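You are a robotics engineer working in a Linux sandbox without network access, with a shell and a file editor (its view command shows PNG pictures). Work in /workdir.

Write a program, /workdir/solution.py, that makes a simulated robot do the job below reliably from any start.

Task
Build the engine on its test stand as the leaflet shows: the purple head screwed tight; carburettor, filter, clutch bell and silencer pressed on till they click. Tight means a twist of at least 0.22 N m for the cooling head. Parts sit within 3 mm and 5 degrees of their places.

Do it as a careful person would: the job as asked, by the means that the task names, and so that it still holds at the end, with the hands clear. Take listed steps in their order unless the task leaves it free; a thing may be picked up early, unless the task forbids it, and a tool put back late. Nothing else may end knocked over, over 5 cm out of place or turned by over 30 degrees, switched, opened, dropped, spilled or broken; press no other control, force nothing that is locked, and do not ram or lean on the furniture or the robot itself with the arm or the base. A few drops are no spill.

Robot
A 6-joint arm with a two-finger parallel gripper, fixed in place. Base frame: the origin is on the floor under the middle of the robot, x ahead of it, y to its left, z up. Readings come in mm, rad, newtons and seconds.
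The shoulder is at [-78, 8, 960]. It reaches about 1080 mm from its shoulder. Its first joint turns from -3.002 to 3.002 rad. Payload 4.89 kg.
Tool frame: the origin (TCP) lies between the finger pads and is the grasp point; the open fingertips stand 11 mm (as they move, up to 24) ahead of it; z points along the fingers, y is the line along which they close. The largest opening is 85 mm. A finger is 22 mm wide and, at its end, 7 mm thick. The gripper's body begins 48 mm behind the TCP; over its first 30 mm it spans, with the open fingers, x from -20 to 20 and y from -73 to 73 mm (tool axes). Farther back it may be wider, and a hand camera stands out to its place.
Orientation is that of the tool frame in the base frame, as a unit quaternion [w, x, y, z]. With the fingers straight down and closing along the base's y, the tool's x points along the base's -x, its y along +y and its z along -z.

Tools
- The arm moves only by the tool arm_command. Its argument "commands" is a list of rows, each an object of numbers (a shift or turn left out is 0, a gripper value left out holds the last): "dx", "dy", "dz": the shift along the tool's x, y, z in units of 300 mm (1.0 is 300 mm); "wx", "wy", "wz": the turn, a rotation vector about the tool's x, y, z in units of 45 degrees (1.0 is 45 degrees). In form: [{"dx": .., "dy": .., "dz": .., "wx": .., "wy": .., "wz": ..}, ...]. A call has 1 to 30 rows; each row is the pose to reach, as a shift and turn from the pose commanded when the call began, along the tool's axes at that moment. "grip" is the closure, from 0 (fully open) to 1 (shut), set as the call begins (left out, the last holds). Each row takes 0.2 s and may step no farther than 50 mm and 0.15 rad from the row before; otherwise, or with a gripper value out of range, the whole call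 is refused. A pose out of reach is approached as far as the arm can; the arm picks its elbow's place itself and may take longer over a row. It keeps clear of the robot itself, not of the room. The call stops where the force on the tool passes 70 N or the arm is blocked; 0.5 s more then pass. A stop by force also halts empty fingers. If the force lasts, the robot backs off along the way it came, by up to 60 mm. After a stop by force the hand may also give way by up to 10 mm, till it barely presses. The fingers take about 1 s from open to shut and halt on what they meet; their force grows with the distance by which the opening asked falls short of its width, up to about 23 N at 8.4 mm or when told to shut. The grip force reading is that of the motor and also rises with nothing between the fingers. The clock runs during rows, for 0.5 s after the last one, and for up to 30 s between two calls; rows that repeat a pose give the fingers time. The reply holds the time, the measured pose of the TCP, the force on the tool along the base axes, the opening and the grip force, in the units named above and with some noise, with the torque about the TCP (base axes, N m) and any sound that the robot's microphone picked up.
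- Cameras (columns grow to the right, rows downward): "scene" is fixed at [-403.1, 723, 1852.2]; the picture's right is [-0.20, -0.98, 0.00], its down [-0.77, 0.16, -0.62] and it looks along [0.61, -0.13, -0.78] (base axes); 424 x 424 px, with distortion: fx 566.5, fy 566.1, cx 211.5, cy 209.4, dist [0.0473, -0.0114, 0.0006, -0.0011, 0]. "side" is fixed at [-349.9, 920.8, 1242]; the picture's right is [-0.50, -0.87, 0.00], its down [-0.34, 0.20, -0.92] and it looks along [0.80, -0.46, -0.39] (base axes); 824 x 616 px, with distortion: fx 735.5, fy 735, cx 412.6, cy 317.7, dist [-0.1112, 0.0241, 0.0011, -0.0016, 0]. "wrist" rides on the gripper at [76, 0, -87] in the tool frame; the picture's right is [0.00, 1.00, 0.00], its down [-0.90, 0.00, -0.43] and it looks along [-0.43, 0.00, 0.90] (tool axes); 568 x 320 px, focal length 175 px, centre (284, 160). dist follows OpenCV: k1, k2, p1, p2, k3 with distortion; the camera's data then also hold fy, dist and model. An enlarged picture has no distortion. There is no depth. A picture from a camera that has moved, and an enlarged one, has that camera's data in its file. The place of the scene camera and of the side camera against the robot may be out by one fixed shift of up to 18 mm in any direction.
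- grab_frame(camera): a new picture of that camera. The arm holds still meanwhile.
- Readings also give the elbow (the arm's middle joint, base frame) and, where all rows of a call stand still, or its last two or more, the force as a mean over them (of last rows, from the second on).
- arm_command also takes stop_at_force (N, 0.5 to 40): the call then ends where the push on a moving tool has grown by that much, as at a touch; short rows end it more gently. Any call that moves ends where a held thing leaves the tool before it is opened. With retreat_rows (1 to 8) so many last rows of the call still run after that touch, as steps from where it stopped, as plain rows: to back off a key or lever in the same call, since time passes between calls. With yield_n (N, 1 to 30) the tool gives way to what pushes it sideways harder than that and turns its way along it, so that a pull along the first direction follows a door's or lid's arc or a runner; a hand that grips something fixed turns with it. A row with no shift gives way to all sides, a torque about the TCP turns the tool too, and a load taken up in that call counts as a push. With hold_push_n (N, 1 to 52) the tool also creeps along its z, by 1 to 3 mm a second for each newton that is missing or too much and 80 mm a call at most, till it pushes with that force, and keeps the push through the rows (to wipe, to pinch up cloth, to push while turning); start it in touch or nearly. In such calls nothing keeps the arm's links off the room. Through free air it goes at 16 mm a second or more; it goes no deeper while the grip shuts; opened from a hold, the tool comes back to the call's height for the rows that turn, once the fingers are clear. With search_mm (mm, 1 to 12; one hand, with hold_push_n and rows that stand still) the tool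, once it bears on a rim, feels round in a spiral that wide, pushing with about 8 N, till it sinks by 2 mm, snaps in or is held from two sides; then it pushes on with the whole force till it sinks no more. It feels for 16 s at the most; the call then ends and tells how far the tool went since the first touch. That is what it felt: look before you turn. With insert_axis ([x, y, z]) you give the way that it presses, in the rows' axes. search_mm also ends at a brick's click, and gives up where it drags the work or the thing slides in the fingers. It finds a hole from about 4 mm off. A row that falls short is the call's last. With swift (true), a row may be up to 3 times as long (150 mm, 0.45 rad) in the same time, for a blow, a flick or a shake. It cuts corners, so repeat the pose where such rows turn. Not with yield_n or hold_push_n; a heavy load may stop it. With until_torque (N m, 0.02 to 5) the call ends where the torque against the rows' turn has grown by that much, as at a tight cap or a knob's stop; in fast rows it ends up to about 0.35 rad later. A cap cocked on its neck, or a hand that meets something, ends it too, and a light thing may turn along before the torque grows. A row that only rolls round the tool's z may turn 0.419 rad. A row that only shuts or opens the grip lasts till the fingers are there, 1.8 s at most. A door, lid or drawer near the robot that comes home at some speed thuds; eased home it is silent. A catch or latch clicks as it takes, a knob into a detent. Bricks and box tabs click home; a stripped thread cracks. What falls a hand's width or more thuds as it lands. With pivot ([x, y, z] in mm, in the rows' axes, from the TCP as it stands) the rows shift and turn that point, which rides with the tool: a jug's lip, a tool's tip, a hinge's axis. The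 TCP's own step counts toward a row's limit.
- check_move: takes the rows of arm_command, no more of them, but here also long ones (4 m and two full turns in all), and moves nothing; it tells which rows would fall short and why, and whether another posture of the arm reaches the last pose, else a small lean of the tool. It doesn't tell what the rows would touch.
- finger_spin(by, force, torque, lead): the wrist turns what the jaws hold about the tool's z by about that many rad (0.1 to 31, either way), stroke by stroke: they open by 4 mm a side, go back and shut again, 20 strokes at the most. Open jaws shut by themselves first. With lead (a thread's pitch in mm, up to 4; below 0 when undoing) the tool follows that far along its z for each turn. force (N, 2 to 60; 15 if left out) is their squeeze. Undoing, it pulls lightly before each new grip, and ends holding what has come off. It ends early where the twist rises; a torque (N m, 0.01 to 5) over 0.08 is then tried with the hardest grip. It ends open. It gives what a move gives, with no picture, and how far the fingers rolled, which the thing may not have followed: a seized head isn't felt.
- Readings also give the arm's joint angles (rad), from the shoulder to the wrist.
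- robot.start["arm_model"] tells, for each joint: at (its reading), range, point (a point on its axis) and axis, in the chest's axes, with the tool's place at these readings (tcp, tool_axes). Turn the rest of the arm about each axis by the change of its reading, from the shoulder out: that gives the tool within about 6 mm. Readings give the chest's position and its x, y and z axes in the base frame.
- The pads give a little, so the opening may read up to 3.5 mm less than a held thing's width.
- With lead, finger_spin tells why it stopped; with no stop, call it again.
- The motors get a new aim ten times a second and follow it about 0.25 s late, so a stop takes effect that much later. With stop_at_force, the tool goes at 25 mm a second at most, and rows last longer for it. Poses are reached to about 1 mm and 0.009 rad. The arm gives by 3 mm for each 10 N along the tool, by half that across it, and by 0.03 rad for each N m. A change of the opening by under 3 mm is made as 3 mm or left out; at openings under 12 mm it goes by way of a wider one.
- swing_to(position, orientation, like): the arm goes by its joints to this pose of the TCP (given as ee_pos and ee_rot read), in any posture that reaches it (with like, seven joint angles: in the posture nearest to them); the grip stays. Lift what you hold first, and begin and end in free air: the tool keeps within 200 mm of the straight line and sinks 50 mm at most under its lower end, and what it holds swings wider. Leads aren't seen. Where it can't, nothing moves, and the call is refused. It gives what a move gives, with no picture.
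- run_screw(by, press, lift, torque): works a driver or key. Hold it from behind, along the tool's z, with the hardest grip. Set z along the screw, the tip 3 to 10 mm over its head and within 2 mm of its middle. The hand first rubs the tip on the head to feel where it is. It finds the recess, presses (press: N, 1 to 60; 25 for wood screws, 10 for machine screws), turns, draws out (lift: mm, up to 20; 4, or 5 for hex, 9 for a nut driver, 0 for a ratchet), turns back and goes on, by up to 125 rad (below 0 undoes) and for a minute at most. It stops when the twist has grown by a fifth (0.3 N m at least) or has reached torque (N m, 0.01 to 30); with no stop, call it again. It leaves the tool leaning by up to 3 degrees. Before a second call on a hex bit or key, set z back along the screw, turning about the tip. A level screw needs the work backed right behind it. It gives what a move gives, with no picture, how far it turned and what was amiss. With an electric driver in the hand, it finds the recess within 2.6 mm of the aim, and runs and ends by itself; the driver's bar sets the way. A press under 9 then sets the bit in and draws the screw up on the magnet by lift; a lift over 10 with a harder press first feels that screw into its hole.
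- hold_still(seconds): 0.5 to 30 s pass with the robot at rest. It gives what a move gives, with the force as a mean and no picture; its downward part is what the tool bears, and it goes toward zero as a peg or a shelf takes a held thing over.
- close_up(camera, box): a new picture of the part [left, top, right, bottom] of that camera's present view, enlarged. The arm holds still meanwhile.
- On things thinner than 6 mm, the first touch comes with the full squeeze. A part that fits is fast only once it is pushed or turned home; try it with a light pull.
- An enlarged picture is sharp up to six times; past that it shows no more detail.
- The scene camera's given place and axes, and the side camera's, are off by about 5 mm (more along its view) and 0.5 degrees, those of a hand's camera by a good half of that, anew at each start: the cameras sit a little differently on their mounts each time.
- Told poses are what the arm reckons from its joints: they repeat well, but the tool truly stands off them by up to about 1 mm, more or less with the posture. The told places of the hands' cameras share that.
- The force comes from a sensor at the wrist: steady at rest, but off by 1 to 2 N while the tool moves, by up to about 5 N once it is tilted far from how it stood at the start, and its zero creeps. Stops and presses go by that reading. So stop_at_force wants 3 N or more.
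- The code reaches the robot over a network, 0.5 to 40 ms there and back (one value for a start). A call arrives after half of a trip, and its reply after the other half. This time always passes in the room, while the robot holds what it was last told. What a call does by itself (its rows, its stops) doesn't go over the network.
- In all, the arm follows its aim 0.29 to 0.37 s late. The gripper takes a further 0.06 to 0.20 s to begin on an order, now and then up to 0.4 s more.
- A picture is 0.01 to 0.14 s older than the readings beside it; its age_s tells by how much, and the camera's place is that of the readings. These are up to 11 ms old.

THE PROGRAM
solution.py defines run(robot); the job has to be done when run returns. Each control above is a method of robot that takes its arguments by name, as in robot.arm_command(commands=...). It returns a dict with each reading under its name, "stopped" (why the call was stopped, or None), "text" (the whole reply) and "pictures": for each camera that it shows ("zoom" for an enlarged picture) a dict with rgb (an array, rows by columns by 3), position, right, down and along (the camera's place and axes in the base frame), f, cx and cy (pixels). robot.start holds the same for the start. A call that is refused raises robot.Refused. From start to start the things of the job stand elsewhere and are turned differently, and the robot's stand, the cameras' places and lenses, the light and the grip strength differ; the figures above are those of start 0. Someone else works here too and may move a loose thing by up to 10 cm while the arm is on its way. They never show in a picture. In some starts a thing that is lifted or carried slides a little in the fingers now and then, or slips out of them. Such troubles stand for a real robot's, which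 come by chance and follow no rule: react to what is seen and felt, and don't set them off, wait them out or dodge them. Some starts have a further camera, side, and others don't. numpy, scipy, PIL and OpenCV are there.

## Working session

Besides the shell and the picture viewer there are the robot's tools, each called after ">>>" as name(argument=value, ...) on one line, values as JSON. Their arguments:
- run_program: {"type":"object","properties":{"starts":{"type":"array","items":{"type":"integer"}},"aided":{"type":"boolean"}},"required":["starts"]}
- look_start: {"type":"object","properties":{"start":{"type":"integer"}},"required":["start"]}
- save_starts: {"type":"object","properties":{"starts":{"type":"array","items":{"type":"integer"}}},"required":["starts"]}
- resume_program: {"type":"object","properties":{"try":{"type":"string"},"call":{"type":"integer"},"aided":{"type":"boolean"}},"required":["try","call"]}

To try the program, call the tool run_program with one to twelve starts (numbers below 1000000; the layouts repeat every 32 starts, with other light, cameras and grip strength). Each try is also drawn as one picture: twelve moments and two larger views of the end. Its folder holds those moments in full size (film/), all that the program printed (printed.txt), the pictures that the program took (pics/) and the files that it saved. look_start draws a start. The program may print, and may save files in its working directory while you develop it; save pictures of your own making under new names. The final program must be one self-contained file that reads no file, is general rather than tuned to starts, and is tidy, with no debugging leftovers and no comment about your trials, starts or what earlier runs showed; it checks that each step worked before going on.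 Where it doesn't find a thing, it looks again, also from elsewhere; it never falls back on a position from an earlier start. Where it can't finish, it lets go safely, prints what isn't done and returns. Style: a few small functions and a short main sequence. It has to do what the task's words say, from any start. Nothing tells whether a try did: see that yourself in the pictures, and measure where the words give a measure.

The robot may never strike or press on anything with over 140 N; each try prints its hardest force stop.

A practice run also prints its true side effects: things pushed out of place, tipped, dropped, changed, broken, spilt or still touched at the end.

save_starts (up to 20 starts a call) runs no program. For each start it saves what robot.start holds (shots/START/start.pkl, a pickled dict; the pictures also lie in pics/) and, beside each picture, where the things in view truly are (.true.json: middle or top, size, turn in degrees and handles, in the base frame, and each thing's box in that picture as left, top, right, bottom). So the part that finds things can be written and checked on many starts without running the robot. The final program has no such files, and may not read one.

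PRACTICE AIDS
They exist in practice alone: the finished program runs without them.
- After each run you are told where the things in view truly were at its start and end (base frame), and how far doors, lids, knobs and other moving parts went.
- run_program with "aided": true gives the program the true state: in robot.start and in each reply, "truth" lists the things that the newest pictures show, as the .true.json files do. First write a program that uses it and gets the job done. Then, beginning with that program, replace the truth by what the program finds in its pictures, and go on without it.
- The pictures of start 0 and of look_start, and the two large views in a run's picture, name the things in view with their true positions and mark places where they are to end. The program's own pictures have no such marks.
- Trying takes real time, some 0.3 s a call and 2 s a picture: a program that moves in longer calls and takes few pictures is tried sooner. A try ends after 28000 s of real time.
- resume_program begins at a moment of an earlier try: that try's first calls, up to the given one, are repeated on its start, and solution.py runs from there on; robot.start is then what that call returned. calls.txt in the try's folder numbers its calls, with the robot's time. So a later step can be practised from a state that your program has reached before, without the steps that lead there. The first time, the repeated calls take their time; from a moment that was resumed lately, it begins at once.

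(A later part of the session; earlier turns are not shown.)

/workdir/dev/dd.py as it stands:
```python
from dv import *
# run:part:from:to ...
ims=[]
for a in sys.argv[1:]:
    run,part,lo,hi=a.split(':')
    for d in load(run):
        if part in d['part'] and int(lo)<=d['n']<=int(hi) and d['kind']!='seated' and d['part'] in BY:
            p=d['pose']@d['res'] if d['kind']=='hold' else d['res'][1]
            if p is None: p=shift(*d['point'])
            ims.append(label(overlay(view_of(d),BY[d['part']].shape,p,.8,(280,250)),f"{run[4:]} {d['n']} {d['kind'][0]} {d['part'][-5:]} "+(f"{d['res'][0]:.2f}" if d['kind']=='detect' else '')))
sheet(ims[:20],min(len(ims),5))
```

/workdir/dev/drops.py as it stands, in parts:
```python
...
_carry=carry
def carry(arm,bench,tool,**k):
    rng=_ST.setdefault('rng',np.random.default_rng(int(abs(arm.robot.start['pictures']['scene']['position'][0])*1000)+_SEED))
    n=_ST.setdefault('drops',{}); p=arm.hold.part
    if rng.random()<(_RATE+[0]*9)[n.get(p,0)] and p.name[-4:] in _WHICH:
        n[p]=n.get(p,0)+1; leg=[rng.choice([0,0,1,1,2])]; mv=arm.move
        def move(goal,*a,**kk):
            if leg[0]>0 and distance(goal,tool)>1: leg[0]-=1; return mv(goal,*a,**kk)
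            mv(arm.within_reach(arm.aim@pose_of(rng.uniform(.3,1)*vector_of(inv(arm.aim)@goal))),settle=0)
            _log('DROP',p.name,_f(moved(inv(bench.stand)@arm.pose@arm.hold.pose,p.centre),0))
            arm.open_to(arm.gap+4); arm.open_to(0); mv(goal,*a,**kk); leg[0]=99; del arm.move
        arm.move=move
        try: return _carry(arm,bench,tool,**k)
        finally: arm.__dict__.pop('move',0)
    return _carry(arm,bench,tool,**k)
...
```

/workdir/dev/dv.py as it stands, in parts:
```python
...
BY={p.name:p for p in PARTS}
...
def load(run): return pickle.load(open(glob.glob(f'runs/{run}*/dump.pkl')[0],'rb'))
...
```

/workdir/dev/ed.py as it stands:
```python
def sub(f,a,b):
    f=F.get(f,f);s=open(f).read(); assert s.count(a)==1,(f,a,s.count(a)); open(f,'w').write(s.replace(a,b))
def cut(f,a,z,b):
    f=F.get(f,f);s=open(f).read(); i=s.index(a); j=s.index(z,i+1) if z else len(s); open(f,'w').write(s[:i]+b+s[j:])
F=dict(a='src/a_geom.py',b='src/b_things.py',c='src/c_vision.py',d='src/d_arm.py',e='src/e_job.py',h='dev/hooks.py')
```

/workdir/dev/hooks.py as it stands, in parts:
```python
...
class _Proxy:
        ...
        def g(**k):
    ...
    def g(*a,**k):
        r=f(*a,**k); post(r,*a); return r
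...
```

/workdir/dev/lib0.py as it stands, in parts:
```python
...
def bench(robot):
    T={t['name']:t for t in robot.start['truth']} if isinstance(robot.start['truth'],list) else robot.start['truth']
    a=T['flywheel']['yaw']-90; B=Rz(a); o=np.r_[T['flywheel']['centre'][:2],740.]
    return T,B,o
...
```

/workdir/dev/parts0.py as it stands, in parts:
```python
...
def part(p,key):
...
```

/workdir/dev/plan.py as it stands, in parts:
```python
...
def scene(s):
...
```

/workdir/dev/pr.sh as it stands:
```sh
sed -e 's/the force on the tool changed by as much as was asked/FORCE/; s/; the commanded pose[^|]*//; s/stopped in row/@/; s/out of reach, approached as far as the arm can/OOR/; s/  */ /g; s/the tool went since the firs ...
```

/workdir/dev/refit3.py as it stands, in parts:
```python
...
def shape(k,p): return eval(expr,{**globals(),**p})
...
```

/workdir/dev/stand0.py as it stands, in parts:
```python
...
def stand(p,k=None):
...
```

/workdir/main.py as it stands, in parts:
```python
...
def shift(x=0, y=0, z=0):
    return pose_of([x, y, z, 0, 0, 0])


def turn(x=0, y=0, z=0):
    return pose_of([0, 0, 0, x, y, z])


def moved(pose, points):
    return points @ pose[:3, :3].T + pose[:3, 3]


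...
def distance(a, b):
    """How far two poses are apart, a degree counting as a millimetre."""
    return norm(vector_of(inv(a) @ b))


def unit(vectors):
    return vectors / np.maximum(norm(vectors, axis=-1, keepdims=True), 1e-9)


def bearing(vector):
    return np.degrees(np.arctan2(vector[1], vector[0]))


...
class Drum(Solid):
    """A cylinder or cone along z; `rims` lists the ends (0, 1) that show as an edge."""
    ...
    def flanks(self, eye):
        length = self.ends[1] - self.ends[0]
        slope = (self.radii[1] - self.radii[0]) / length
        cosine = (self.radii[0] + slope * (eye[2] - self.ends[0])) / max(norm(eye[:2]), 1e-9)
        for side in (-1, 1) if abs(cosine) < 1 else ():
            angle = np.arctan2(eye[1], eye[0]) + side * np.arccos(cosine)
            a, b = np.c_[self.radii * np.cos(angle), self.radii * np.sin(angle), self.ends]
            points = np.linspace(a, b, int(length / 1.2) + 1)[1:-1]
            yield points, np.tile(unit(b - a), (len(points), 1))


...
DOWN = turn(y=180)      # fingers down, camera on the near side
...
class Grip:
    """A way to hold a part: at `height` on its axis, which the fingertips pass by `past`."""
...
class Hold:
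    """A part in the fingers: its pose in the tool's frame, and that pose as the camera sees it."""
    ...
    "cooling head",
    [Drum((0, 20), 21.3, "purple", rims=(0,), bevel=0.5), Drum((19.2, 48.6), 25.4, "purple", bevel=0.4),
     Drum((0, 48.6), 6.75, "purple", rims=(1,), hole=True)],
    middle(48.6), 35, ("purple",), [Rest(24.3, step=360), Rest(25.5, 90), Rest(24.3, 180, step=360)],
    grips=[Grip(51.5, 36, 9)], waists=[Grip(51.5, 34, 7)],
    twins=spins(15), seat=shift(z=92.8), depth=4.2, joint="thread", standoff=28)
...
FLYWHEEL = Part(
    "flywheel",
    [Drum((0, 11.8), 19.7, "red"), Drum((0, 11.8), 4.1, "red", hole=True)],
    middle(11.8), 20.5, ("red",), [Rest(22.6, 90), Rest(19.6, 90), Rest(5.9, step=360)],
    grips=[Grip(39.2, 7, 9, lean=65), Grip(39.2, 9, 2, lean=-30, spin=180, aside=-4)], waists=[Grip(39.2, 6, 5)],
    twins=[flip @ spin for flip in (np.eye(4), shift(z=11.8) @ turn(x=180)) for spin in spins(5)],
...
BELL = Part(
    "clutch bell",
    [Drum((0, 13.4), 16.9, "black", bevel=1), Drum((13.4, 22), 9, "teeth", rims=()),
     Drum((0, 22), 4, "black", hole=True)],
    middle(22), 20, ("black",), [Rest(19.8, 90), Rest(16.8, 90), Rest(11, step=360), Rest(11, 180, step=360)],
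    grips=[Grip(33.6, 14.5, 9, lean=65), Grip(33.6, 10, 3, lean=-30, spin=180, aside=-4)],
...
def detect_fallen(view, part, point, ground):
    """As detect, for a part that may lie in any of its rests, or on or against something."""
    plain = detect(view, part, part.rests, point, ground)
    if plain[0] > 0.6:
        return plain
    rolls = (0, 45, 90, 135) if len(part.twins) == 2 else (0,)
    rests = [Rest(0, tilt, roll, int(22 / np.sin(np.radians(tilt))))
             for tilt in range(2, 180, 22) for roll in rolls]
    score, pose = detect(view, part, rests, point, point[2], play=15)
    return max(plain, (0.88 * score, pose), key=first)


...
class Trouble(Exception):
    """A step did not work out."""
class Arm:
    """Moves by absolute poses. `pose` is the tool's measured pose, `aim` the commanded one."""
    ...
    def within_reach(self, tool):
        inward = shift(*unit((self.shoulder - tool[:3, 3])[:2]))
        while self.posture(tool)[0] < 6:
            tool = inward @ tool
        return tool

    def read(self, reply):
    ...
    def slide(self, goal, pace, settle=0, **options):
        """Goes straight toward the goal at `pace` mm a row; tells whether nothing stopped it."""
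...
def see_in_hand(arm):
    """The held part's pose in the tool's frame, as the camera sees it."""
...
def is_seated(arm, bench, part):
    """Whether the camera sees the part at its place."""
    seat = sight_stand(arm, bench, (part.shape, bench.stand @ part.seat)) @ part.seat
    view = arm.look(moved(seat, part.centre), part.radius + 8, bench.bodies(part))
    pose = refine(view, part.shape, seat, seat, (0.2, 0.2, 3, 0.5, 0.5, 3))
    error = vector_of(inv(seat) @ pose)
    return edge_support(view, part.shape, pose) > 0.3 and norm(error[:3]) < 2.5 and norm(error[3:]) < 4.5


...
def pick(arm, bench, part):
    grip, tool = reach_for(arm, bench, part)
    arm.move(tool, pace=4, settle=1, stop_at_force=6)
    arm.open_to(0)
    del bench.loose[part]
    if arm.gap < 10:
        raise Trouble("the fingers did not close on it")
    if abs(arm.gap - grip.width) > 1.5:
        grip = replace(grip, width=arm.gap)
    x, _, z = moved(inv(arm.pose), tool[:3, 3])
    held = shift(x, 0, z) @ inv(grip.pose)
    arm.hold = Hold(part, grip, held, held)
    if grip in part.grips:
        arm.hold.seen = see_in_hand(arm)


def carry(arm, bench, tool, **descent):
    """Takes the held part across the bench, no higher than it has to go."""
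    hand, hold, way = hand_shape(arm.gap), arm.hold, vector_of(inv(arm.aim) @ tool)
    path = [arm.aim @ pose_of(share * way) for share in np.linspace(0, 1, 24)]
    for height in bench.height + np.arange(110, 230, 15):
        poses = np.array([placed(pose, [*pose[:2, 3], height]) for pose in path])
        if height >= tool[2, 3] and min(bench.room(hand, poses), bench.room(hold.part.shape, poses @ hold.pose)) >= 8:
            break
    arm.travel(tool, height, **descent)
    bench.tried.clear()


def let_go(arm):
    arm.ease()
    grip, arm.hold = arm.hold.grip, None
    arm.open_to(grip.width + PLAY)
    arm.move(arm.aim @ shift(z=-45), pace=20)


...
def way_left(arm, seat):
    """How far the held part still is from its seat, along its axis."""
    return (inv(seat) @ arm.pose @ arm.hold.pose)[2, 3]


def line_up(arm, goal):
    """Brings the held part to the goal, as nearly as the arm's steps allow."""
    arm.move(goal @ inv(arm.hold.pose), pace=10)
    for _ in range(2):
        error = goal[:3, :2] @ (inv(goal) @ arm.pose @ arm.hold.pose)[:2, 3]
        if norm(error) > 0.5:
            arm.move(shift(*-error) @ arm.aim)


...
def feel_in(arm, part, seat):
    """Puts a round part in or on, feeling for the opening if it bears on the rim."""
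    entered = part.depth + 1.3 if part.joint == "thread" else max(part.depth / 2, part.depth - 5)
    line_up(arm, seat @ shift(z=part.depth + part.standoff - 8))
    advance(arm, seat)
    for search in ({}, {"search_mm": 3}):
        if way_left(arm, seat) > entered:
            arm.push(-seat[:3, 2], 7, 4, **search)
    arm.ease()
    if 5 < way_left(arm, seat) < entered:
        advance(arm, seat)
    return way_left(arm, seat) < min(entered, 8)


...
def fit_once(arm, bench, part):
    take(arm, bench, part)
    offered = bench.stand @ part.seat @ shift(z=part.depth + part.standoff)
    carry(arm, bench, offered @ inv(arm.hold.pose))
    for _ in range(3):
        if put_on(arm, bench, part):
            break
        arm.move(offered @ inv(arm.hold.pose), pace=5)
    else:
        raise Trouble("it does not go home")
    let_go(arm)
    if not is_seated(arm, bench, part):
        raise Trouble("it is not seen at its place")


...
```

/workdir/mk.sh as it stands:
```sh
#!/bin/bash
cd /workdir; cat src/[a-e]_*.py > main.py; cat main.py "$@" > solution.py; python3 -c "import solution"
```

View /workdir/v/m.png

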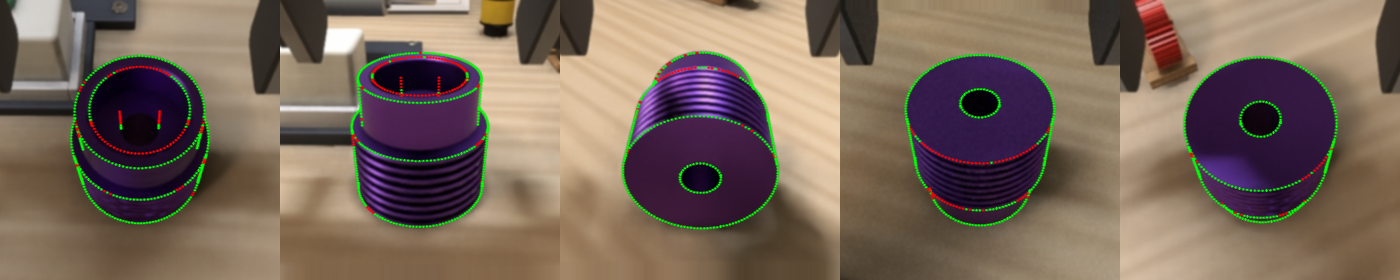

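```bash
cd /workdir && export OMP_NUM_THREADS=1 && python3 - <<'EOF'
exec(open('dev/ed.py').read())
sub('a','if abs(cosine) < 1 else ()','if abs(cosine) < 1 and not self.hole else ()')
sub('b','''[Drum((0, 20), 21.3, "purple", rims=(0,), bevel=0.5), Drum((19.2, 48.6), 25.4, "purple", bevel=0.4),
     Drum((0, 48.6), 6.75, "purple", rims=(1,), hole=True)]''','''[Drum((0, 20), 21.9, "purple", rims=(0,), bevel=0.5), Drum((19.1, 48.6), 25.8, "purple", bevel=0.4),
     Drum((0, 48.6), 6.8, "purple", rims=(1,), hole=True), Drum((0, 13), 17.4, "purple", rims=(0,), hole=True)]''')
sub('b','Grip(51.5, 36, 9)], waists=[Grip(51.5, 34, 7)]','Grip(51.3, 36, 9)], waists=[Grip(51.3, 34, 7)]')
sub('c','''    return max(plain, (0.88 * score, pose), key=first)
''','''    if 0.88 * score <= plain[0]:
        return plain
    axis = part.centre + [[0, 0, -25], [0, 0, 25]]
    agree = plain[0] > 0 and norm(moved(pose, axis) - moved(plain[1], axis), axis=1).max() < 3
    return 0.88 * score, plain[1] if agree else pose
''')
sub('e','arm.move(arm.aim @ shift(z=-45), pace=20)','arm.move(arm.within_reach(arm.aim @ shift(z=-45)), pace=20)')
sub('e','norm(error[:3]) < 2.5 and norm(error[3:]) < 4.5','norm(error[:3]) < 3.5 and norm(error[3:]) < 5')
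sub('e','''    """Takes the held part across the bench, no higher than it has to go."""
''','''    """Takes the held part across the bench, no higher than it has to go."""
    if arm.hold.part in bench.upset:
        draw_out(arm, shift(z=12) @ arm.aim)
''')
sub('e','''def carry(''','''def draw_out(arm, tool):
    """Pulls the held part gently to the tool's pose, and lets go of it if it is caught."""
    if not arm.slide(tool, 5, stop_at_force=15):
        let_go(arm)
        raise Trouble("it is caught")


def carry(''')
sub('e','''def line_up(''','''def has_entered(arm, seat):
    x, y, z = (inv(seat) @ arm.pose @ arm.hold.pose)[:3, 3]
    return np.hypot(x, y) < 3 and -3 < z < arm.hold.part.depth + 3


def line_up(''')
sub('e','''    line_up(arm, seat @ shift(z=part.depth + part.standoff - 8))
''','''    if not has_entered(arm, seat):
        line_up(arm, seat @ shift(z=part.depth + part.standoff - 8))
''')
sub('e','return way_left(arm, seat) < min(entered, 8)','return way_left(arm, seat) < min(entered + 1.2, 8)')
sub('e','''    carry(arm, bench, offered @ inv(arm.hold.pose))
''','''    if not has_entered(arm, bench.stand @ part.seat):
        carry(arm, bench, offered @ inv(arm.hold.pose))
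''')
sub('e','arm.move(offered @ inv(arm.hold.pose), pace=5)','draw_out(arm, offered @ inv(arm.hold.pose))')
sub('e','''        arm.hold.seen = see_in_hand(arm)
''','''        seen = see_in_hand(arm)
        arm.hold = Hold(part, grip, held if distance(seen, held) < 3.5 else seen, seen)
''')
EOF
./mk.sh dev/hooks.py dev/drops.py
```

```text
(no output)
```

>>> run_program(starts=[8,12,15,19], aided=true)

```text
start 8: the program ran to its end; ended at 4601 s after 757 calls; force stops 0; side effects: none; picture: runs/014_start8/film.png
truly, at the start (base frame, mm): cylinder liner middle [534.0, 804.0, 755.0], turned -175.0 degrees; glow plug insert middle [303.0, 794.0, 751.0], turned 64.0 degrees; flywheel middle [644.0, 494.0, 763.0], turned 135.0 degrees; fuel tank middle [636.0, 385.0, 762.0], turned -107.0 degrees; cooling head middle [360.0, 737.0, 764.0], turned 165.0 degrees; carburettor middle [540.0, 550.0, 758.0], turned 48.0 degrees; air filter middle [647.0, 592.0, 758.0], turned 14.0 degrees; silencer middle [384.0, 839.0, 757.0], turned -45.0 degrees; clutch bell middle [715.0, 558.0, 760.0], turned 135.0 degrees
truly, at the end (base frame, mm): cylinder liner middle [562.0, 689.0, 827.0], turned 105.0 degrees; glow plug insert middle [562.0, 689.0, 848.0], turned -33.0 degrees; flywheel middle [617.0, 635.0, 790.0], turned -135.0 degrees; fuel tank middle [539.0, 617.0, 770.0], turned -45.0 degrees; cooling head middle [562.0, 689.0, 857.0], turned 105.0 degrees; carburettor middle [583.0, 622.0, 766.0], turned 110.0 degrees; air filter middle [654.0, 582.0, 758.0], turned 12.0 degrees; silencer middle [506.0, 746.0, 816.0], turned 46.0 degrees; clutch bell middle [629.0, 623.0, 790.0], turned -134.0 degrees; engine leaflet middle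 [687.0, 887.0, 873.0], turned -46.0 degrees; wide model wheel middle [297.0, 1018.0, 776.0], turned -45.0 degrees; wide model wheel middle [371.0, 1092.0, 776.0], turned -20.0 degrees
[41] The fuel tank: it slipped out of the fingers.
[42] The fuel tank: the hand did not get where it was sent.
[92] The cylinder liner: it slipped out of the fingers.
[116] The cylinder liner: it slipped out of the fingers.
[190] The glow plug insert: it slipped out of the fingers.
[240] The cooling head: it slipped out of the fingers.
[280] The carburettor: it slipped out of the fingers.
[294] The carburettor: the hand cannot get at it.
[307] The carburettor: the hand cannot get at it.
[322] The carburettor: the hand cannot get at it.
[337] The carburettor: the hand cannot get at it.
[351] The carburettor: the hand cannot get at it.
[365] The carburettor: the hand cannot get at it.
[380] The carburettor: the hand cannot get at it.
[395] The carburettor: the hand cannot get at it.
[409] The carburettor: the hand cannot get at it.
[409] GAVE UP the carburettor could not be fitted
[453] The clutch bell: it slipped out of the fingers.
[499] The clutch bell: it slipped out of the fingers.
[541] The clutch bell: the hand cannot get at it.
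[591] The clutch bell: it is no longer where it was seen.
[679] The silencer: it slipped out of the fingers.
[695] The silencer: the hand did not get where it was sent.
[701] The silencer: the hand did not get where it was sent.
[705] The silencer: the hand did not get where it was sent.

start 12: the program ran to its end; ended at 1568 s after 572 calls; force stops 0; side effects: none; picture: runs/014_start12/film.png
truly, at the start (base frame, mm): cylinder liner middle [621.0, 65.0, 755.0], turned -89.0 degrees; glow plug insert middle [753.0, 3.0, 751.0], turned 103.0 degrees; flywheel middle [755.0, -56.0, 763.0], turned 90.0 degrees; fuel tank middle [760.0, -167.0, 762.0], turned 138.0 degrees; cooling head middle [946.0, 318.0, 764.0], turned 77.0 degrees; carburettor middle [676.0, 339.0, 758.0], turned -153.0 degrees; air filter middle [942.0, 94.0, 758.0], turned -61.0 degrees; silencer middle [815.0, 372.0, 757.0], turned -90.0 degrees; clutch bell middle [850.0, -61.0, 760.0], turned 90.0 degrees
truly, at the end (base frame, mm): cylinder liner middle [835.0, 140.0, 827.0], turned 129.0 degrees; glow plug insert middle [834.0, 140.0, 848.0], turned 50.0 degrees; flywheel middle [835.0, 63.0, 790.0], turned 180.0 degrees; fuel tank middle [768.0, 105.0, 770.0], turned 90.0 degrees; cooling head middle [835.0, 140.0, 857.0], turned 93.0 degrees; carburettor middle [835.0, 86.0, 822.0], turned -90.0 degrees; air filter middle [835.0, 86.0, 848.0], turned 14.0 degrees; silencer middle [835.0, 219.0, 816.0], turned 0.0 degrees; clutch bell middle [835.0, 45.0, 790.0], turned 0.0 degrees; engine leaflet middle [1104.0, 48.0, 873.0], turned -97.0 degrees; wide model wheel middle [880.0, 560.0, 776.0], turned -90.0 degrees; wide model wheel middle [985.0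, 560.0, 776.0], turned -65.0 degrees
truly, parts that move: spare drawer slides from 0 (shut) to 95 (open) mm: 0 at the start, 0 to 0 on the way, 0 at the end; spacers drawer slides from 0 (shut) to 95 (open) mm: 0 at the start, 0 to 0 on the way, 0 at the end; washers drawer slides from 0 (shut) to 95 (open) mm: 0 at the start, 0 to 0 on the way, 0 at the end
[42] The fuel tank: it slipped out of the fingers.
[117] The cylinder liner: it slipped out of the fingers.
[188] The glow plug insert: it slipped out of the fingers.
[220] The glow plug insert: it is no longer where it was seen.
[288] The cooling head: it slipped out of the fingers.
[383] The air filter: it slipped out of the fingers.
[424] The flywheel: it slipped out of the fingers.
[445] The flywheel: the hand did not get where it was sent.
[448] The flywheel: the hand did not get where it was sent.
[451] The flywheel: the hand did not get where it was sent.
[454] The flywheel: the hand did not get where it was sent.
[494] The clutch bell: it slipped out of the fingers.
[540] The silencer: it slipped out of the fingers.

start 15: the program ran to its end; ended at 2784 s after 997 calls; force stops 0; side effects: en head on the floor; en silencer on the floor; picture: runs/014_start15/film.png
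truly, at the start (base frame, mm): cylinder liner middle [273.0, 723.0, 755.0], turned -71.0 degrees; glow plug insert middle [773.0, 453.0, 751.0], turned 88.0 degrees; flywheel middle [680.0, 459.0, 763.0], turned 135.0 degrees; fuel tank middle [647.0, 523.0, 762.0], turned 58.0 degrees; cooling head middle [383.0, 565.0, 764.0], turned 38.0 degrees; carburettor middle [415.0, 508.0, 758.0], turned 16.0 degrees; air filter middle [494.0, 690.0, 758.0], turned -93.0 degrees; silencer middle [419.0, 804.0, 757.0], turned -45.0 degrees; clutch bell middle [750.0, 523.0, 760.0], turned 135.0 degrees
truly, at the end (base frame, mm): 
[43] The fuel tank: it slipped out of the fingers.
[98] The cylinder liner: it slipped out of the fingers.
[135] The cylinder liner: the fingers did not close on it.
[181] The glow plug insert: it slipped out of the fingers.
[244] The cooling head: it slipped out of the fingers.
[283] The cooling head: it was not found.
[324] The cooling head: it was not found.
[362] The cooling head: it was not found.
[403] The cooling head: it was not found.
[439] The cooling head: it was not found.
[480] The cooling head: it was not found.
[520] The cooling head: it was not found.
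[559] The cooling head: it was not found.
[598] The cooling head: it was not found.
[598] GAVE UP the cooling head could not be fitted
[609] The carburettor: it slipped out of the fingers.
[656] The air filter: it slipped out of the fingers.
[713] The flywheel: it slipped out of the fingers.
[736] The flywheel: the hand did not get where it was sent.
[741] The flywheel: it slipped out of the fingers.
[763] The flywheel: the hand did not get where it was sent.
[782] The flywheel: the hand did not get where it was sent.
[784] The flywheel: the hand did not get where it was sent.
[802] The flywheel: the hand did not get where it was sent.
[821] The flywheel: the hand did not get where it was sent.
[840] The flywheel: the hand did not get where it was sent.
[842] The flywheel: the hand did not get where it was sent.
[842] GAVE UP the flywheel could not be fitted
[861] The silencer: it slipped out of the fingers.
[874] The silencer: the hand cannot get at it.
[890] The silencer: the hand cannot get at it.
[902] The silencer: the hand cannot get at it.
[918] The silencer: the hand cannot get at it.
[940] The silencer: the hand cannot get at it.
[957] The silencer: the hand cannot get at it.
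[969] The silencer: the hand cannot get at it.
[980] The silencer: the hand cannot get at it.
[996] The silencer: the hand cannot get at it.
[996] GAVE UP the silencer could not be fitted

start 19: the program ran to its end; ended at 2407 s after 739 calls; force stops 0; side effects: none; picture: runs/014_start19/film.png
truly, at the start (base frame, mm): cylinder liner middle [598.0, 695.0, 755.0], turned 143.0 degrees; glow plug insert middle [406.0, 559.0, 751.0], turned -159.0 degrees; flywheel middle [538.0, 530.0, 763.0], turned 135.0 degrees; fuel tank middle [485.0, 807.0, 762.0], turned 109.0 degrees; cooling head middle [200.0, 804.0, 764.0], turned 38.0 degrees; carburettor middle [617.0, 488.0, 758.0], turned -169.0 degrees; air filter middle [309.0, 754.0, 758.0], turned 121.0 degrees; silencer middle [278.0, 875.0, 757.0], turned -45.0 degrees; clutch bell middle [609.0, 594.0, 760.0], turned 135.0 degrees
truly, at the end (base frame, mm): 
[38] The fuel tank: it is no longer where it was seen.
[81] The fuel tank: it slipped out of the fingers.
[136] The cylinder liner: it slipped out of the fingers.
[173] The cylinder liner: the fingers did not close on it.
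[174] The cylinder liner: the hand did not get where it was sent.
[202] The cylinder liner: it slipped out of the fingers.
[320] The cooling head: it slipped out of the fingers.
[358] The carburettor: it slipped out of the fingers.
[445] The air filter: it slipped out of the fingers.
[464] The air filter: it slipped out of the fingers.
[537] The flywheel: it slipped out of the fingers.
[556] The flywheel: the hand did not get where it was sent.
[559] The flywheel: the hand did not get where it was sent.
[577] The flywheel: the hand did not get where it was sent.
[594] The flywheel: the hand did not get where it was sent.
[612] The flywheel: it slipped out of the fingers.
[631] The flywheel: the hand did not get where it was sent.
[649] The flywheel: the hand did not get where it was sent.
[666] The flywheel: the hand did not get where it was sent.
[684] The flywheel: the hand did not get where it was sent.
[684] GAVE UP the flywheel could not be fitted
[686] The silencer: the hand did not get where it was sent.
[705] The silencer: it slipped out of the fingers.
```

```bash
cd /workdir; cat > dev/lg.sh <<'EOF'
# lg.sh run from to [grep -v pattern]
awk -F'[[|]' -v a=$2 -v b=$3 '$2>=a && $2<=b' runs/$1/log.txt | grep -v -E "${4:-ZZZ}" | sh dev/pr.sh | sed -E "s/\{'stop_at_force': ([0-9]+)\}/s\1/; s/\{'grip': ([0-9]\.[0-9]{1,2})[0-9]*\}/grip\1/; s/\(1 is at the shoulder\)//; s/the hand did not get where it was sent/NOTGET/" | cut -c1-${W:-190} | head -${N:-40}
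EOF
sh dev/lg.sh 014_start12 438 456 detect1; echo; sh dev/lg.sh 014_start15 733 741 detect1;  echo; sh dev/lg.sh 014_start8 40 43;  grep -h DROP runs/014*/log.txt | cut -d' ' -f3- | tr '\n' ';'
```

```text
[438|1302] detect3 flywheel 0.75 (813.7 -36.3 745.5) ax (-0.00 -0.00 1.00) yaw 90.0 true (-0.7 -0.7 0.5)
[439|1309] . arm 13 s6 (807.1 -34.7 768.2) F (-0.2 1.9 -1.8) g 53.0 0.2 
[440|1310] . arm 1 grip1.0 (807.1 -34.7 768.4) F (-0.4 1.7 -1.7) g 40.1 42.9 
[441|1310] HOLD0 flywheel (0.2 -0.3 -0.8 0.0 0.1 -0.1) 0.95 gap 40.1 true (0.2 -0.6 -0.7)
[441|1310] PICK flywheel gap 40.1 post (287 -2) fit spin 180 lean -30 roll -0
[442|1312] . arm 3 s15 (807.2 -34.7 780.4) F (-0.4 1.5 -2.4) g 40.1 42.3 
[443|1314] . arm 2 (806.7 -34.5 849.6) F (-0.5 1.3 -2.4) g 40.1 42.2 
[444|1317] ! arm 14 (834.9 3.5 850.4) F (1.0 -1.0 0.1) g 40.1 42.2 the forearm leant on something, up to 22 N
[445|1318] ! arm 4 (835.6 2.7 835.3) F (1.4 -0.3 0.5) g 40.1 43.0 the forearm leant on something, up to 31 N|stops so far: 1|@ 3: the arm was blocked
[445|1318] SAY The flywheel: NOTGET.
[446|1319] ! arm 3 s15 (835.4 2.5 849.3) F (1.2 -0.4 0.3) g 40.1 42.9 the forearm leant on something, up to 11 N|stops so far: 1
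[447|1321] ! arm 2 (835.2 2.7 910.2) F (0.8 0.6 0.3) g 40.1 42.4 the forearm leant on something, up to 17 N|stops so far: 1
[448|1323] ! arm 18 (775.1 84.7 909.8) F (1.8 -0.1 1.5) g 40.1 41.8 OOR: row 7 (row 7: joint 3 at its end ; short by 15.0 mm and 0.14 rad)|the forearm leant on something, up to 5 N|stops so 
[448|1323] SAY The flywheel: NOTGET.
[449|1324] ! arm 3 s15 (773.5 84.1 921.4) F (2.0 0.2 1.4) g 40.1 42.5 stops so far: 1
[450|1326] ! arm 1 (766.0 83.6 922.6) F (1.7 0.8 0.7) g 40.1 42.0 stops so far: 1
[451|1327] ! arm 12 (746.6 103.8 919.5) F (1.5 0.3 1.6) g 40.1 42.5 OOR: row 2 (row 2: joint 3 at its end ; short by 8.0 mm and 0.07 rad)|stops so far: 1
[451|1327] SAY The flywheel: NOTGET.
[452|1328] ! arm 3 s15 (745.3 104.2 932.1) F (1.3 0.3 1.2) g 40.1 42.7 stops so far: 1
[453|1330] ! arm 1 (737.6 102.8 931.3) F (1.5 0.6 1.6) g 40.1 42.9 stops so far: 1
[454|1331] ! arm 11 (728.9 120.7 927.7) F (1.7 0.7 1.5) g 40.1 42.5 OOR: row 2 (row 2: joint 3 at its end ; short by 15.0 mm and 0.122 rad)|stops so far: 1
[454|1331] SAY The flywheel: NOTGET.
[455|1332] ! arm 3 s15 (726.9 120.7 939.6) F (1.8 1.2 0.8) g 40.1 42.5 stops so far: 1
[456|1333] ! arm 1 (720.0 118.9 940.2) F (1.5 1.1 1.3) g 40.1 42.2 stops so far: 1

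[733|1932] . arm 3 s15 (708.8 408.5 781.1) F (-2.8 1.7 1.2) g 40.0 39.9 
[734|1934] . arm 2 (708.1 408.2 849.9) F (-3.1 1.9 1.3) g 40.0 40.3 
[735|1937] ! arm 14 (696.6 556.0 850.4) F (0.4 3.0 -4.0) g 40.0 40.1 the forearm leant on something, up to 6 N
[736|1938] ! arm 4 (696.6 556.1 839.3) F (0.1 3.6 -3.2) g 40.0 39.7 the forearm leant on something, up to 26 N|stops so far: 1|@ 3: the arm was blocked (forearm on something outside)
[736|1938] SAY The flywheel: NOTGET.
[737|1939] ! arm 3 s15 (697.0 556.1 852.3) F (0.3 3.9 -4.1) g 40.0 39.7 the forearm leant on something, up to 10 N|stops so far: 1
[738|1943] ! arm 17 (588.9 428.6 850.6) F (-0.9 2.6 0.4) g 40.0 40.4 stops so far: 1
[739|1944] ! arm 2 (589.3 428.7 801.8) F (-1.6 2.6 0.3) g 40.0 39.8 stops so far: 1
[739|1944] DROP flywheel (-160 -151 38)
[740|1946] ! arm 1 grip0.48 (589.2 428.7 801.7) F (-1.6 2.8 0.7) g 43.9 0.0 stops so far: 1
[741|1947] ! arm 1 grip1.0 (589.2 428.7 801.7) F (-1.5 2.5 0.4) g 0.0 31.9 stops so far: 1
[741|1947] SAY The flywheel: it slipped out of the fingers.

[40|106] . arm 1 grip0.55 (635.6 383.6 805.9) F (0.2 0.3 2.0) g 37.4 0.6 
[41|107] . arm 1 grip1.0 (636.4 383.7 807.8) F (0.4 0.2 6.5) g 0.0 32.1 
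[41|107] SAY The fuel tank: it slipped out of the fingers.
[42|108] ! arm 4 (636.1 383.4 880.6) F (0.0 -0.4 -0.2) g 0.0 33.0 @ 3: the held thing left the tool
[42|108] SAY The fuel tank: NOTGET.
[43|110] . arm 2 (635.9 383.4 938.3) F (0.2 -0.5 -0.1) g 0.0 34.1 
fuel tank (-76 -307 53);cylinder liner (-149 -52 135);glow plug insert (-81 -138 64);cooling head (110 178 50);air filter (-0 -54 130);flywheel (-45 -169 98);clutch bell (3 -142 98);silencer (-11 168 93);fuel tank (-61 -96 87);cylinder liner (-57 88 135);glow plug insert (-18 -266 72);cooling head (-21 8 161);carburettor (-159 1 106);air filter (-28 43 148);flywheel (-80 -196 93);flywheel (-160 -151 38);silencer (-19 232 51);fuel tank (-157 58 86);cylinder liner (2 -3 136);cylinder liner (-14 6 136);cooling head (0 0 155);carburettor (-18 -128 106);air filter (-118 150 168);air filter (-80 73 55);flywheel (-81 -196 66);flywheel (-220 119 98);silencer (-19 232 56);fuel tank (-163 -268 42);glow plug insert (-15 29 125);cooling head (-0 0 151);carburettor (-33 -61 106);clutch bell (15 -201 75);clutch bell (15 -231 103);silencer (0 102 84);
```

```bash
cd /workdir && grep -c "leant\|blocked" runs/*/log.txt | grep -v ":0"; python3 - <<'EOF'
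import cv2,glob,numpy as np,json
ims=[]
for s in (12,15,19):
    for c in ('scene','side'):
        f=glob.glob(f'shots/{s}/pics/*_{c}.png')
        if f: im=cv2.imread(f[0]); ims.append(cv2.resize(im,(int(im.shape[1]*420/im.shape[0]),420)))
rows=[np.hstack(ims[:3]),np.hstack(ims[3:])] if len(ims)>3 else [np.hstack(ims)]
w=max(r.shape[1] for r in rows);cv2.imwrite('v/m.png',np.vstack([np.pad(r,((0,0),(0,w-r.shape[1]),(0,0))) for r in rows]))
EOF
cat > dev/u.py <<'EOF'
from plan import *
import collections
D=collections.defaultdict(list)
for s in range(32):
    b,T=scene(s)
    for f in glob.glob(f'shots/{s}/pics/*.true.json'):
        j=json.load(open(f));j=j if isinstance(j,list) else j.get('things',j)
        for t in j:
            if t['name'] not in BY: D[t['name']].append([*moved(inv(b.stand),np.array(t.get('centre',t.get('top')))),*t.get('size',[0,0,0])][:6])
for k,v in D.items():
    v=np.array([r for r in v if len(r)==6]);
    if len(v): print(k,len(v),v[:,:3].min(0).round(),v[:,:3].max(0).round(),v[0,3:])
EOF
python3 dev/u.py
```

```text
runs/014_start12/log.txt:5
runs/014_start15/log.txt:22
runs/014_start19/log.txt:21
rod eye 12 [-200.  535.   25.] [-200.  536.   25.] [14. 14. 30.]
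spring retainer 6 [-135.  525.   14.] [-135.  526.   14.] [31. 31.  9.]
```

View /workdir/v/m.png

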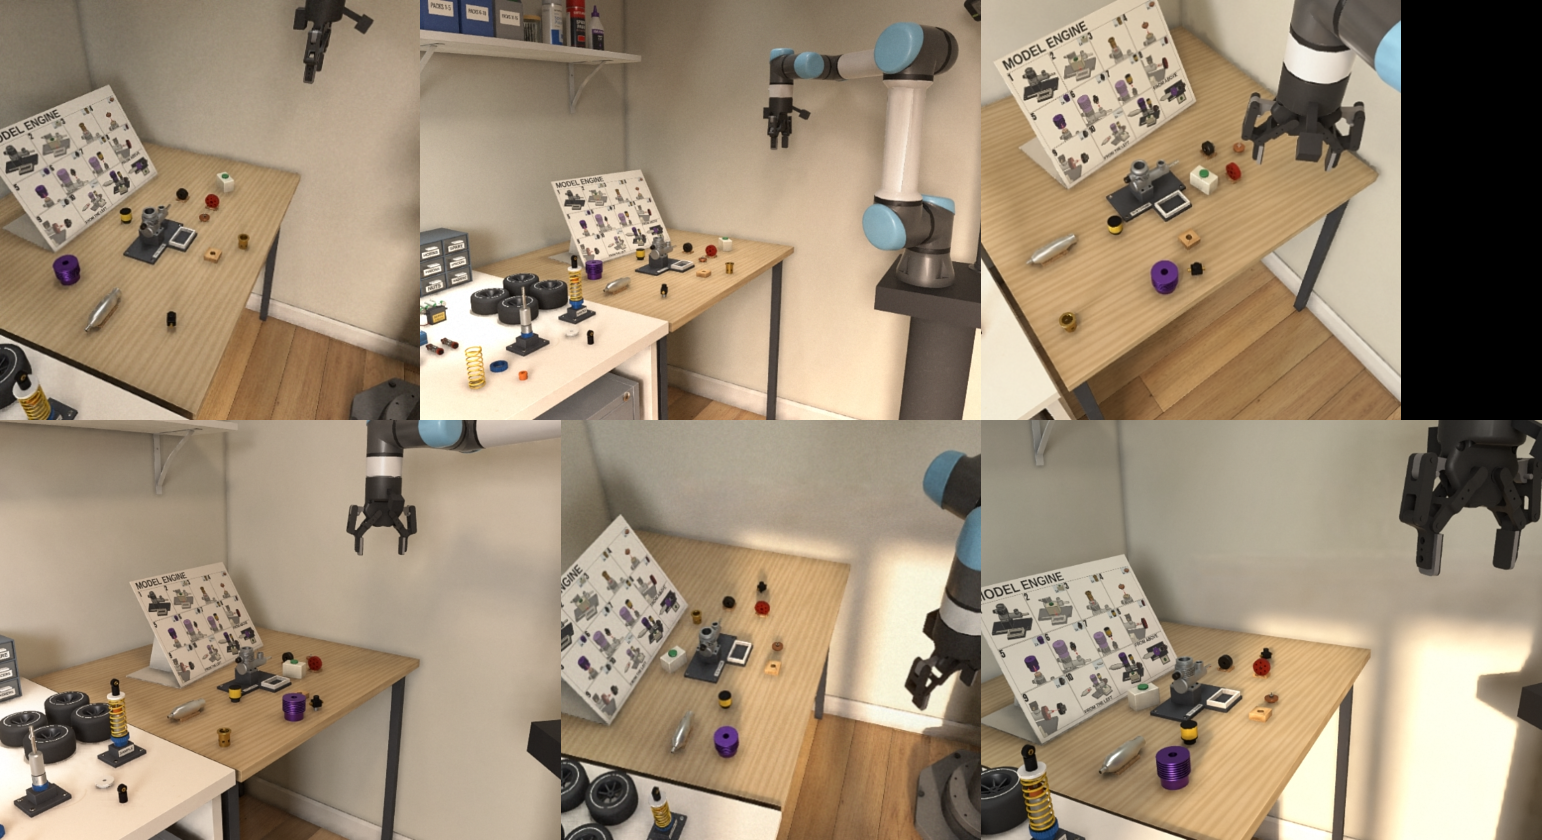

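```bash
cd /workdir && export OMP_NUM_THREADS=1; cat > dev/u.py <<'EOF'
from plan import *
class R: start=pickle.load(open('shots/1/start.pkl','rb'))
arm=Arm(R)
def w1(tool):
    wrist = tool[:3, 3] - 242 * tool[:3, 2] - arm.shoulder
    side = turn(z=bearing(wrist) - np.degrees(np.arcsin(133 / max(norm(wrist[:2]), 133))))[:3, 1]
    link = unit(np.cross(tool[:3, 2], side))
    return wrist - 133 * side - 100 * link+arm.shoulder
out=[]
for s in range(32):
    b,T=scene(s);y=lambda t:round(moved(inv(b.stand),w1(t))[1])
    off=lambda P,g:b.stand@P.seat@shift(z=P.depth+P.standoff)@g.pose
    lo=min(y(shift(*moved(p,P.centre))@DOWN) for P,p in b.loose.items())
    out.append(f"{s}: sh{moved(inv(b.stand),arm.shoulder)[:2].round().astype(int)} F1 {y(off(FLYWHEEL,FLYWHEEL.grips[1]))} B1 {y(off(BELL,BELL.grips[1]))} pick {lo}")
print(' | '.join(out))
EOF
python3 dev/u.py; grep -E "PICK (fly|clu)| IN (fly|clu)" runs/014_start{8,12}/log.txt | cut -d/ -f2- | cut -c1-130;  grep -E "PICK (fly|clu)" runs/014_start{15,19}/log.txt | cut -d/ -f2- | cut -c1-130 | head -12
```

```text
0: sh[-743 -132] F1 -434 B1 -435 pick -303 | 1: sh[-842 -232] F1 -451 B1 -452 pick -398 | 2: sh[-793  -31] F1 -425 B1 -426 pick -304 | 3: sh[-743  -81] F1 -428 B1 -429 pick -357 | 4: sh[-875 -139] F1 -441 B1 -442 pick -308 | 5: sh[-743 -132] F1 -434 B1 -435 pick -358 | 6: sh[-842 -132] F1 -439 B1 -440 pick -306 | 7: sh[-793 -132] F1 -436 B1 -437 pick -353 | 8: sh[-842 -132] F1 -439 B1 -440 pick -352 | 9: sh[-842 -132] F1 -439 B1 -440 pick -306 | 10: sh[-842 -132] F1 -439 B1 -440 pick -331 | 11: sh[-843  -81] F1 -433 B1 -435 pick -382 | 12: sh[-775 -139] F1 -436 B1 -437 pick -387 | 13: sh[-792 -182] F1 -442 B1 -443 pick -407 | 14: sh[-843  -81] F1 -433 B1 -435 pick -298 | 15: sh[-843  -81] F1 -433 B1 -435 pick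 -352 | 16: sh[-842 -232] F1 -451 B1 -452 pick -320 | 17: sh[-843  -32] F1 -428 B1 -429 pick -363 | 18: sh[-775  -39] F1 -425 B1 -426 pick -288 | 19: sh[-793 -232] F1 -449 B1 -450 pick -385 | 20: sh[-743 -231] F1 -446 B1 -447 pick -318 | 21: sh[-743  -32] F1 -422 B1 -423 pick -285 | 22: sh[-743 -182] F1 -440 B1 -441 pick -310 | 23: sh[-792 -182] F1 -442 B1 -443 pick -372 | 24: sh[-743 -132] F1 -434 B1 -435 pick -328 | 25: sh[-843  -32] F1 -428 B1 -429 pick -292 | 26: sh[-842 -132] F1 -439 B1 -440 pick -418 | 27: sh[-743 -231] F1 -446 B1 -447 pick -318 | 28: sh[-842 -132] F1 -439 B1 -440 pick -306 | 29: sh[-875 -139] F1 -441 B1 -442 pick -391 | 30: sh[-793  -82] F1 -431 B1 -432 pick -297 | 31: sh[-792 -182] F1 -442 B1 -443 pick -386
014_start8/log.txt:[416|2819] PICK flywheel gap 39.2 post (163 -83) fit spin 0 lean 65 roll 0
014_start8/log.txt:[428|2848]  IN flywheel False (-1.9 -0.3 23.6 -0.6 -0.9 1.6)
014_start8/log.txt:[438|2864]  IN flywheel True (-0.6 -0.5 -0.4 -0.1 0.0 0.2)
014_start8/log.txt:[450|2886] PICK clutch bell gap 33.5 post (48 112) fit spin 0 lean 65 roll -0
014_start8/log.txt:[495|3189] PICK clutch bell gap 33.5 post (62 -75) other spin 0 lean 135 roll 0
014_start8/log.txt:[630|4219] PICK clutch bell gap 33.5 post (63 94) other spin 0 lean -95 roll 0
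014_start8/log.txt:[646|4256] PICK clutch bell gap 33.5 post (126 -151) fit spin 0 lean 65 roll -0
014_start8/log.txt:[656|4277]  IN clutch bell True (-0.1 -0.1 0.4 -0.0 0.1 0.1)
014_start12/log.txt:[420|1266] PICK flywheel gap 39.1 post (230 -84) fit spin 0 lean 65 roll 0
014_start12/log.txt:[441|1310] PICK flywheel gap 40.1 post (287 -2) fit spin 180 lean -30 roll -0
014_start12/log.txt:[469|1369] PICK flywheel gap 39.4 post (409 45) fit spin 0 lean 65 roll -0
014_start12/log.txt:[478|1387]  IN flywheel True (-0.2 0.0 -0.2 0.1 0.2 0.0)
014_start12/log.txt:[490|1409] PICK clutch bell gap 33.7 post (116 114) fit spin 0 lean 65 roll 0
014_start12/log.txt:[510|1455] PICK clutch bell gap 33.7 post (138 110) fit spin 0 lean 65 roll 0
014_start12/log.txt:[519|1469]  IN clutch bell True (-0.1 0.1 0.7 -0.2 -0.0 -0.0)
014_start15/log.txt:[710|1888] PICK flywheel gap 39.3 post (166 -78) fit spin 0 lean 65 roll 0
014_start15/log.txt:[732|1930] PICK flywheel gap 40.0 post (268 -2) fit spin 180 lean -30 roll -0
014_start15/log.txt:[759|1976] PICK flywheel gap 40.0 post (358 2) fit spin 180 lean -30 roll -0
014_start15/log.txt:[778|2021] PICK flywheel gap 40.0 post (339 2) fit spin 180 lean -30 roll -0
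014_start15/log.txt:[798|2067] PICK flywheel gap 39.6 post (371 2) fit spin 180 lean -30 roll 0
014_start15/log.txt:[817|2114] PICK flywheel gap 40.0 post (333 4) fit spin 180 lean -30 roll -0
014_start15/log.txt:[836|2162] PICK flywheel gap 39.6 post (301 -1) fit spin 180 lean -30 roll -0
014_start19/log.txt:[534|1926] PICK flywheel gap 39.2 post (201 -91) fit spin 0 lean 65 roll -0
014_start19/log.txt:[553|1980] PICK flywheel gap 40.0 post (229 -77) fit spin 180 lean -30 roll 0
014_start19/log.txt:[574|2027] PICK flywheel gap 40.0 post (343 1) fit spin 180 lean -30 roll -0
014_start19/log.txt:[591|2071] PICK flywheel gap 39.6 post (362 3) fit spin 180 lean -30 roll -0
014_start19/log.txt:[608|2115] PICK flywheel gap 40.0 post (371 0) fit spin 180 lean -30 roll -0
```

```bash
cd /workdir && export OMP_NUM_THREADS=1; W=170 sh dev/lg.sh 014_start8 690 706 "detect1 " | grep -v " \. arm"; echo; sh dev/lg.sh 014_start15 120 135 "detect1 " | tail -7;  echo; sh dev/lg.sh 014_start19 160 174 "detect1 " | tail -8; echo; sh dev/lg.sh 014_start12 205 250 "detect1 | \. arm"; python3 dev/dd.py 014_start15:liner:131:135 014_start19:liner:168:173 014_start12:insert:212:220 014_start15:silencer:862:874 014_start8:carb:281:294
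```

```text
[694|4399] detect2 silencer 0.39 (515.6 739.4 753.2) ax (-0.72 0.69 0.00) yaw 46.0 true (-2.6 1.6 8.8)
[694|4399] detect9 silencer 0.36 (518.9 752.1 750.1) ax (-0.62 0.36 -0.69) yaw 59.9 true (-5.9 -11.1 11.9)
[695|4416] ! arm 13 s6 (516.9 741.7 798.0) F (-1.0 -1.7 0.8) g 42.1 0.0 @ 8: FORCE
[695|4416] SAY The silencer: NOTGET.
[700|4426] detect2 silencer 0.49 (513.8 739.8 756.2) ax (-0.71 0.70 -0.00) yaw 45.4 true (-0.8 1.2 5.8)
[700|4426] detect9 silencer 0.41 (522.1 732.0 760.9) ax (0.68 -0.67 -0.32) yaw -134.0 true (-9.1 9.0 1.1)
[701|4445] ! arm 12 s6 (516.1 738.7 798.1) F (-0.2 -1.9 0.4) g 42.1 0.0 @ 8: FORCE
[701|4445] SAY The silencer: NOTGET.
[705|4453] ! arm 13 (509.8 738.9 928.9) F (0.3 -1.7 -0.3) g 42.1 0.0 OOR: row 7 (row 7: joint 3 at its end ; short by 2.0 mm and 0.122 rad)
[705|4453] SAY The silencer: NOTGET.

[132|400] . arm 5 s10 (548.2 435.2 842.8) F (-1.7 0.1 0.1) g 42.8 0.0 
[133|400] detect3 cylinder liner 0.54 (548.0 433.4 755.3) ax (0.00 0.00 1.00) yaw 90.0 true (-1.0 -0.4 -0.3)
[133|400] detect9 cylinder liner 0.77 (546.4 432.8 758.5) ax (-0.01 -0.01 1.00) yaw 90.0 true (0.6 0.2 -3.5)
[134|411] . arm 14 s6 (546.4 433.0 792.3) F (-1.1 0.3 0.5) g 42.8 0.0 
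[135|413] MOVED cylinder liner (547 433 755) (555 423 756)
[135|413] ! arm 1 grip1.0 (546.6 433.1 794.8) F (-1.5 0.1 1.0) g 0.0 30.9 @ 1: the held thing left the tool
[135|413] SAY The cylinder liner: the fingers did not close on it.

[171|806] detect3 cylinder liner 0.54 (255.9 657.1 755.2) ax (-0.00 0.00 1.00) yaw 90.0 true (0.1 -0.1 -0.2)
[171|806] detect9 cylinder liner 0.70 (255.3 655.6 757.9) ax (-0.00 -0.01 1.00) yaw 90.0 true (0.7 1.4 -2.9)
[172|819] . arm 13 s6 (255.9 654.7 792.4) F (-0.3 -0.2 -0.3) g 42.8 0.0 
[173|820] MOVED cylinder liner (256 657 755) (261 659 756)
[173|820] . arm 1 grip1.0 (255.3 655.1 794.9) F (0.2 -0.6 5.2) g 0.0 35.3 
[173|820] SAY The cylinder liner: the fingers did not close on it.
[174|822] ! arm 4 (255.6 655.1 875.2) F (0.2 0.2 -0.8) g 0.0 32.5 @ 3: the held thing left the tool
[174|822] SAY The cylinder liner: NOTGET.

[205|573] detect3 glow plug insert 0.42 (635.3 -18.5 748.1) ax (-0.66 0.17 -0.73) yaw 75.8 true (0.7 -0.5 0.9)
[205|573] detect9 glow plug insert 0.29 (625.5 -17.4 752.4) ax (-0.99 0.09 0.07) yaw 84.7 true (10.5 -1.6 -3.4)
[207|586] PICK glow plug insert gap 28.9 post (483 1) other spin 0 lean 105 roll 0
[212|599] ! arm 26 s4 (627.0 244.8 771.2) F (0.9 2.7 1.6) g 28.9 43.5 @ 16: FORCE
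[213|600] MOVED glow plug insert (615 230 755) (624 241 751)
[220|616] SAY The glow plug insert: it is no longer where it was seen.
[231|625] detect3 glow plug insert 0.58 (624.5 241.9 750.1) ax (-0.00 -0.00 1.00) yaw 90.0 true (-0.5 -0.9 0.9)
[231|625] detect9 glow plug insert 0.74 (624.2 243.7 742.1) ax (0.01 -0.17 0.99) yaw 90.0 true (-0.2 -2.7 8.9)
[238|668] detect3 glow plug insert 0.56 (624.3 241.4 750.1) ax (0.00 -0.00 1.00) yaw 90.0 true (-0.3 -0.4 0.9)
[238|668] detect9 glow plug insert 0.74 (624.1 240.2 753.0) ax (-0.02 -0.04 1.00) yaw 90.0 true (-0.1 0.8 -2.0)
[243|687] detect3 glow plug insert 0.69 (625.2 241.6 750.1) ax (0.00 -0.00 1.00) yaw 90.0 true (-1.2 -0.6 0.9)
[246|694] HOLD0 glow plug insert (-0.6 0.1 0.5 -0.0 -0.1 0.0) 0.69 gap 28.9 true (1.3 -0.1 -0.9)
[246|694] PICK glow plug insert gap 28.9 post (315 4) fit spin 0 lean 0 roll -0
```

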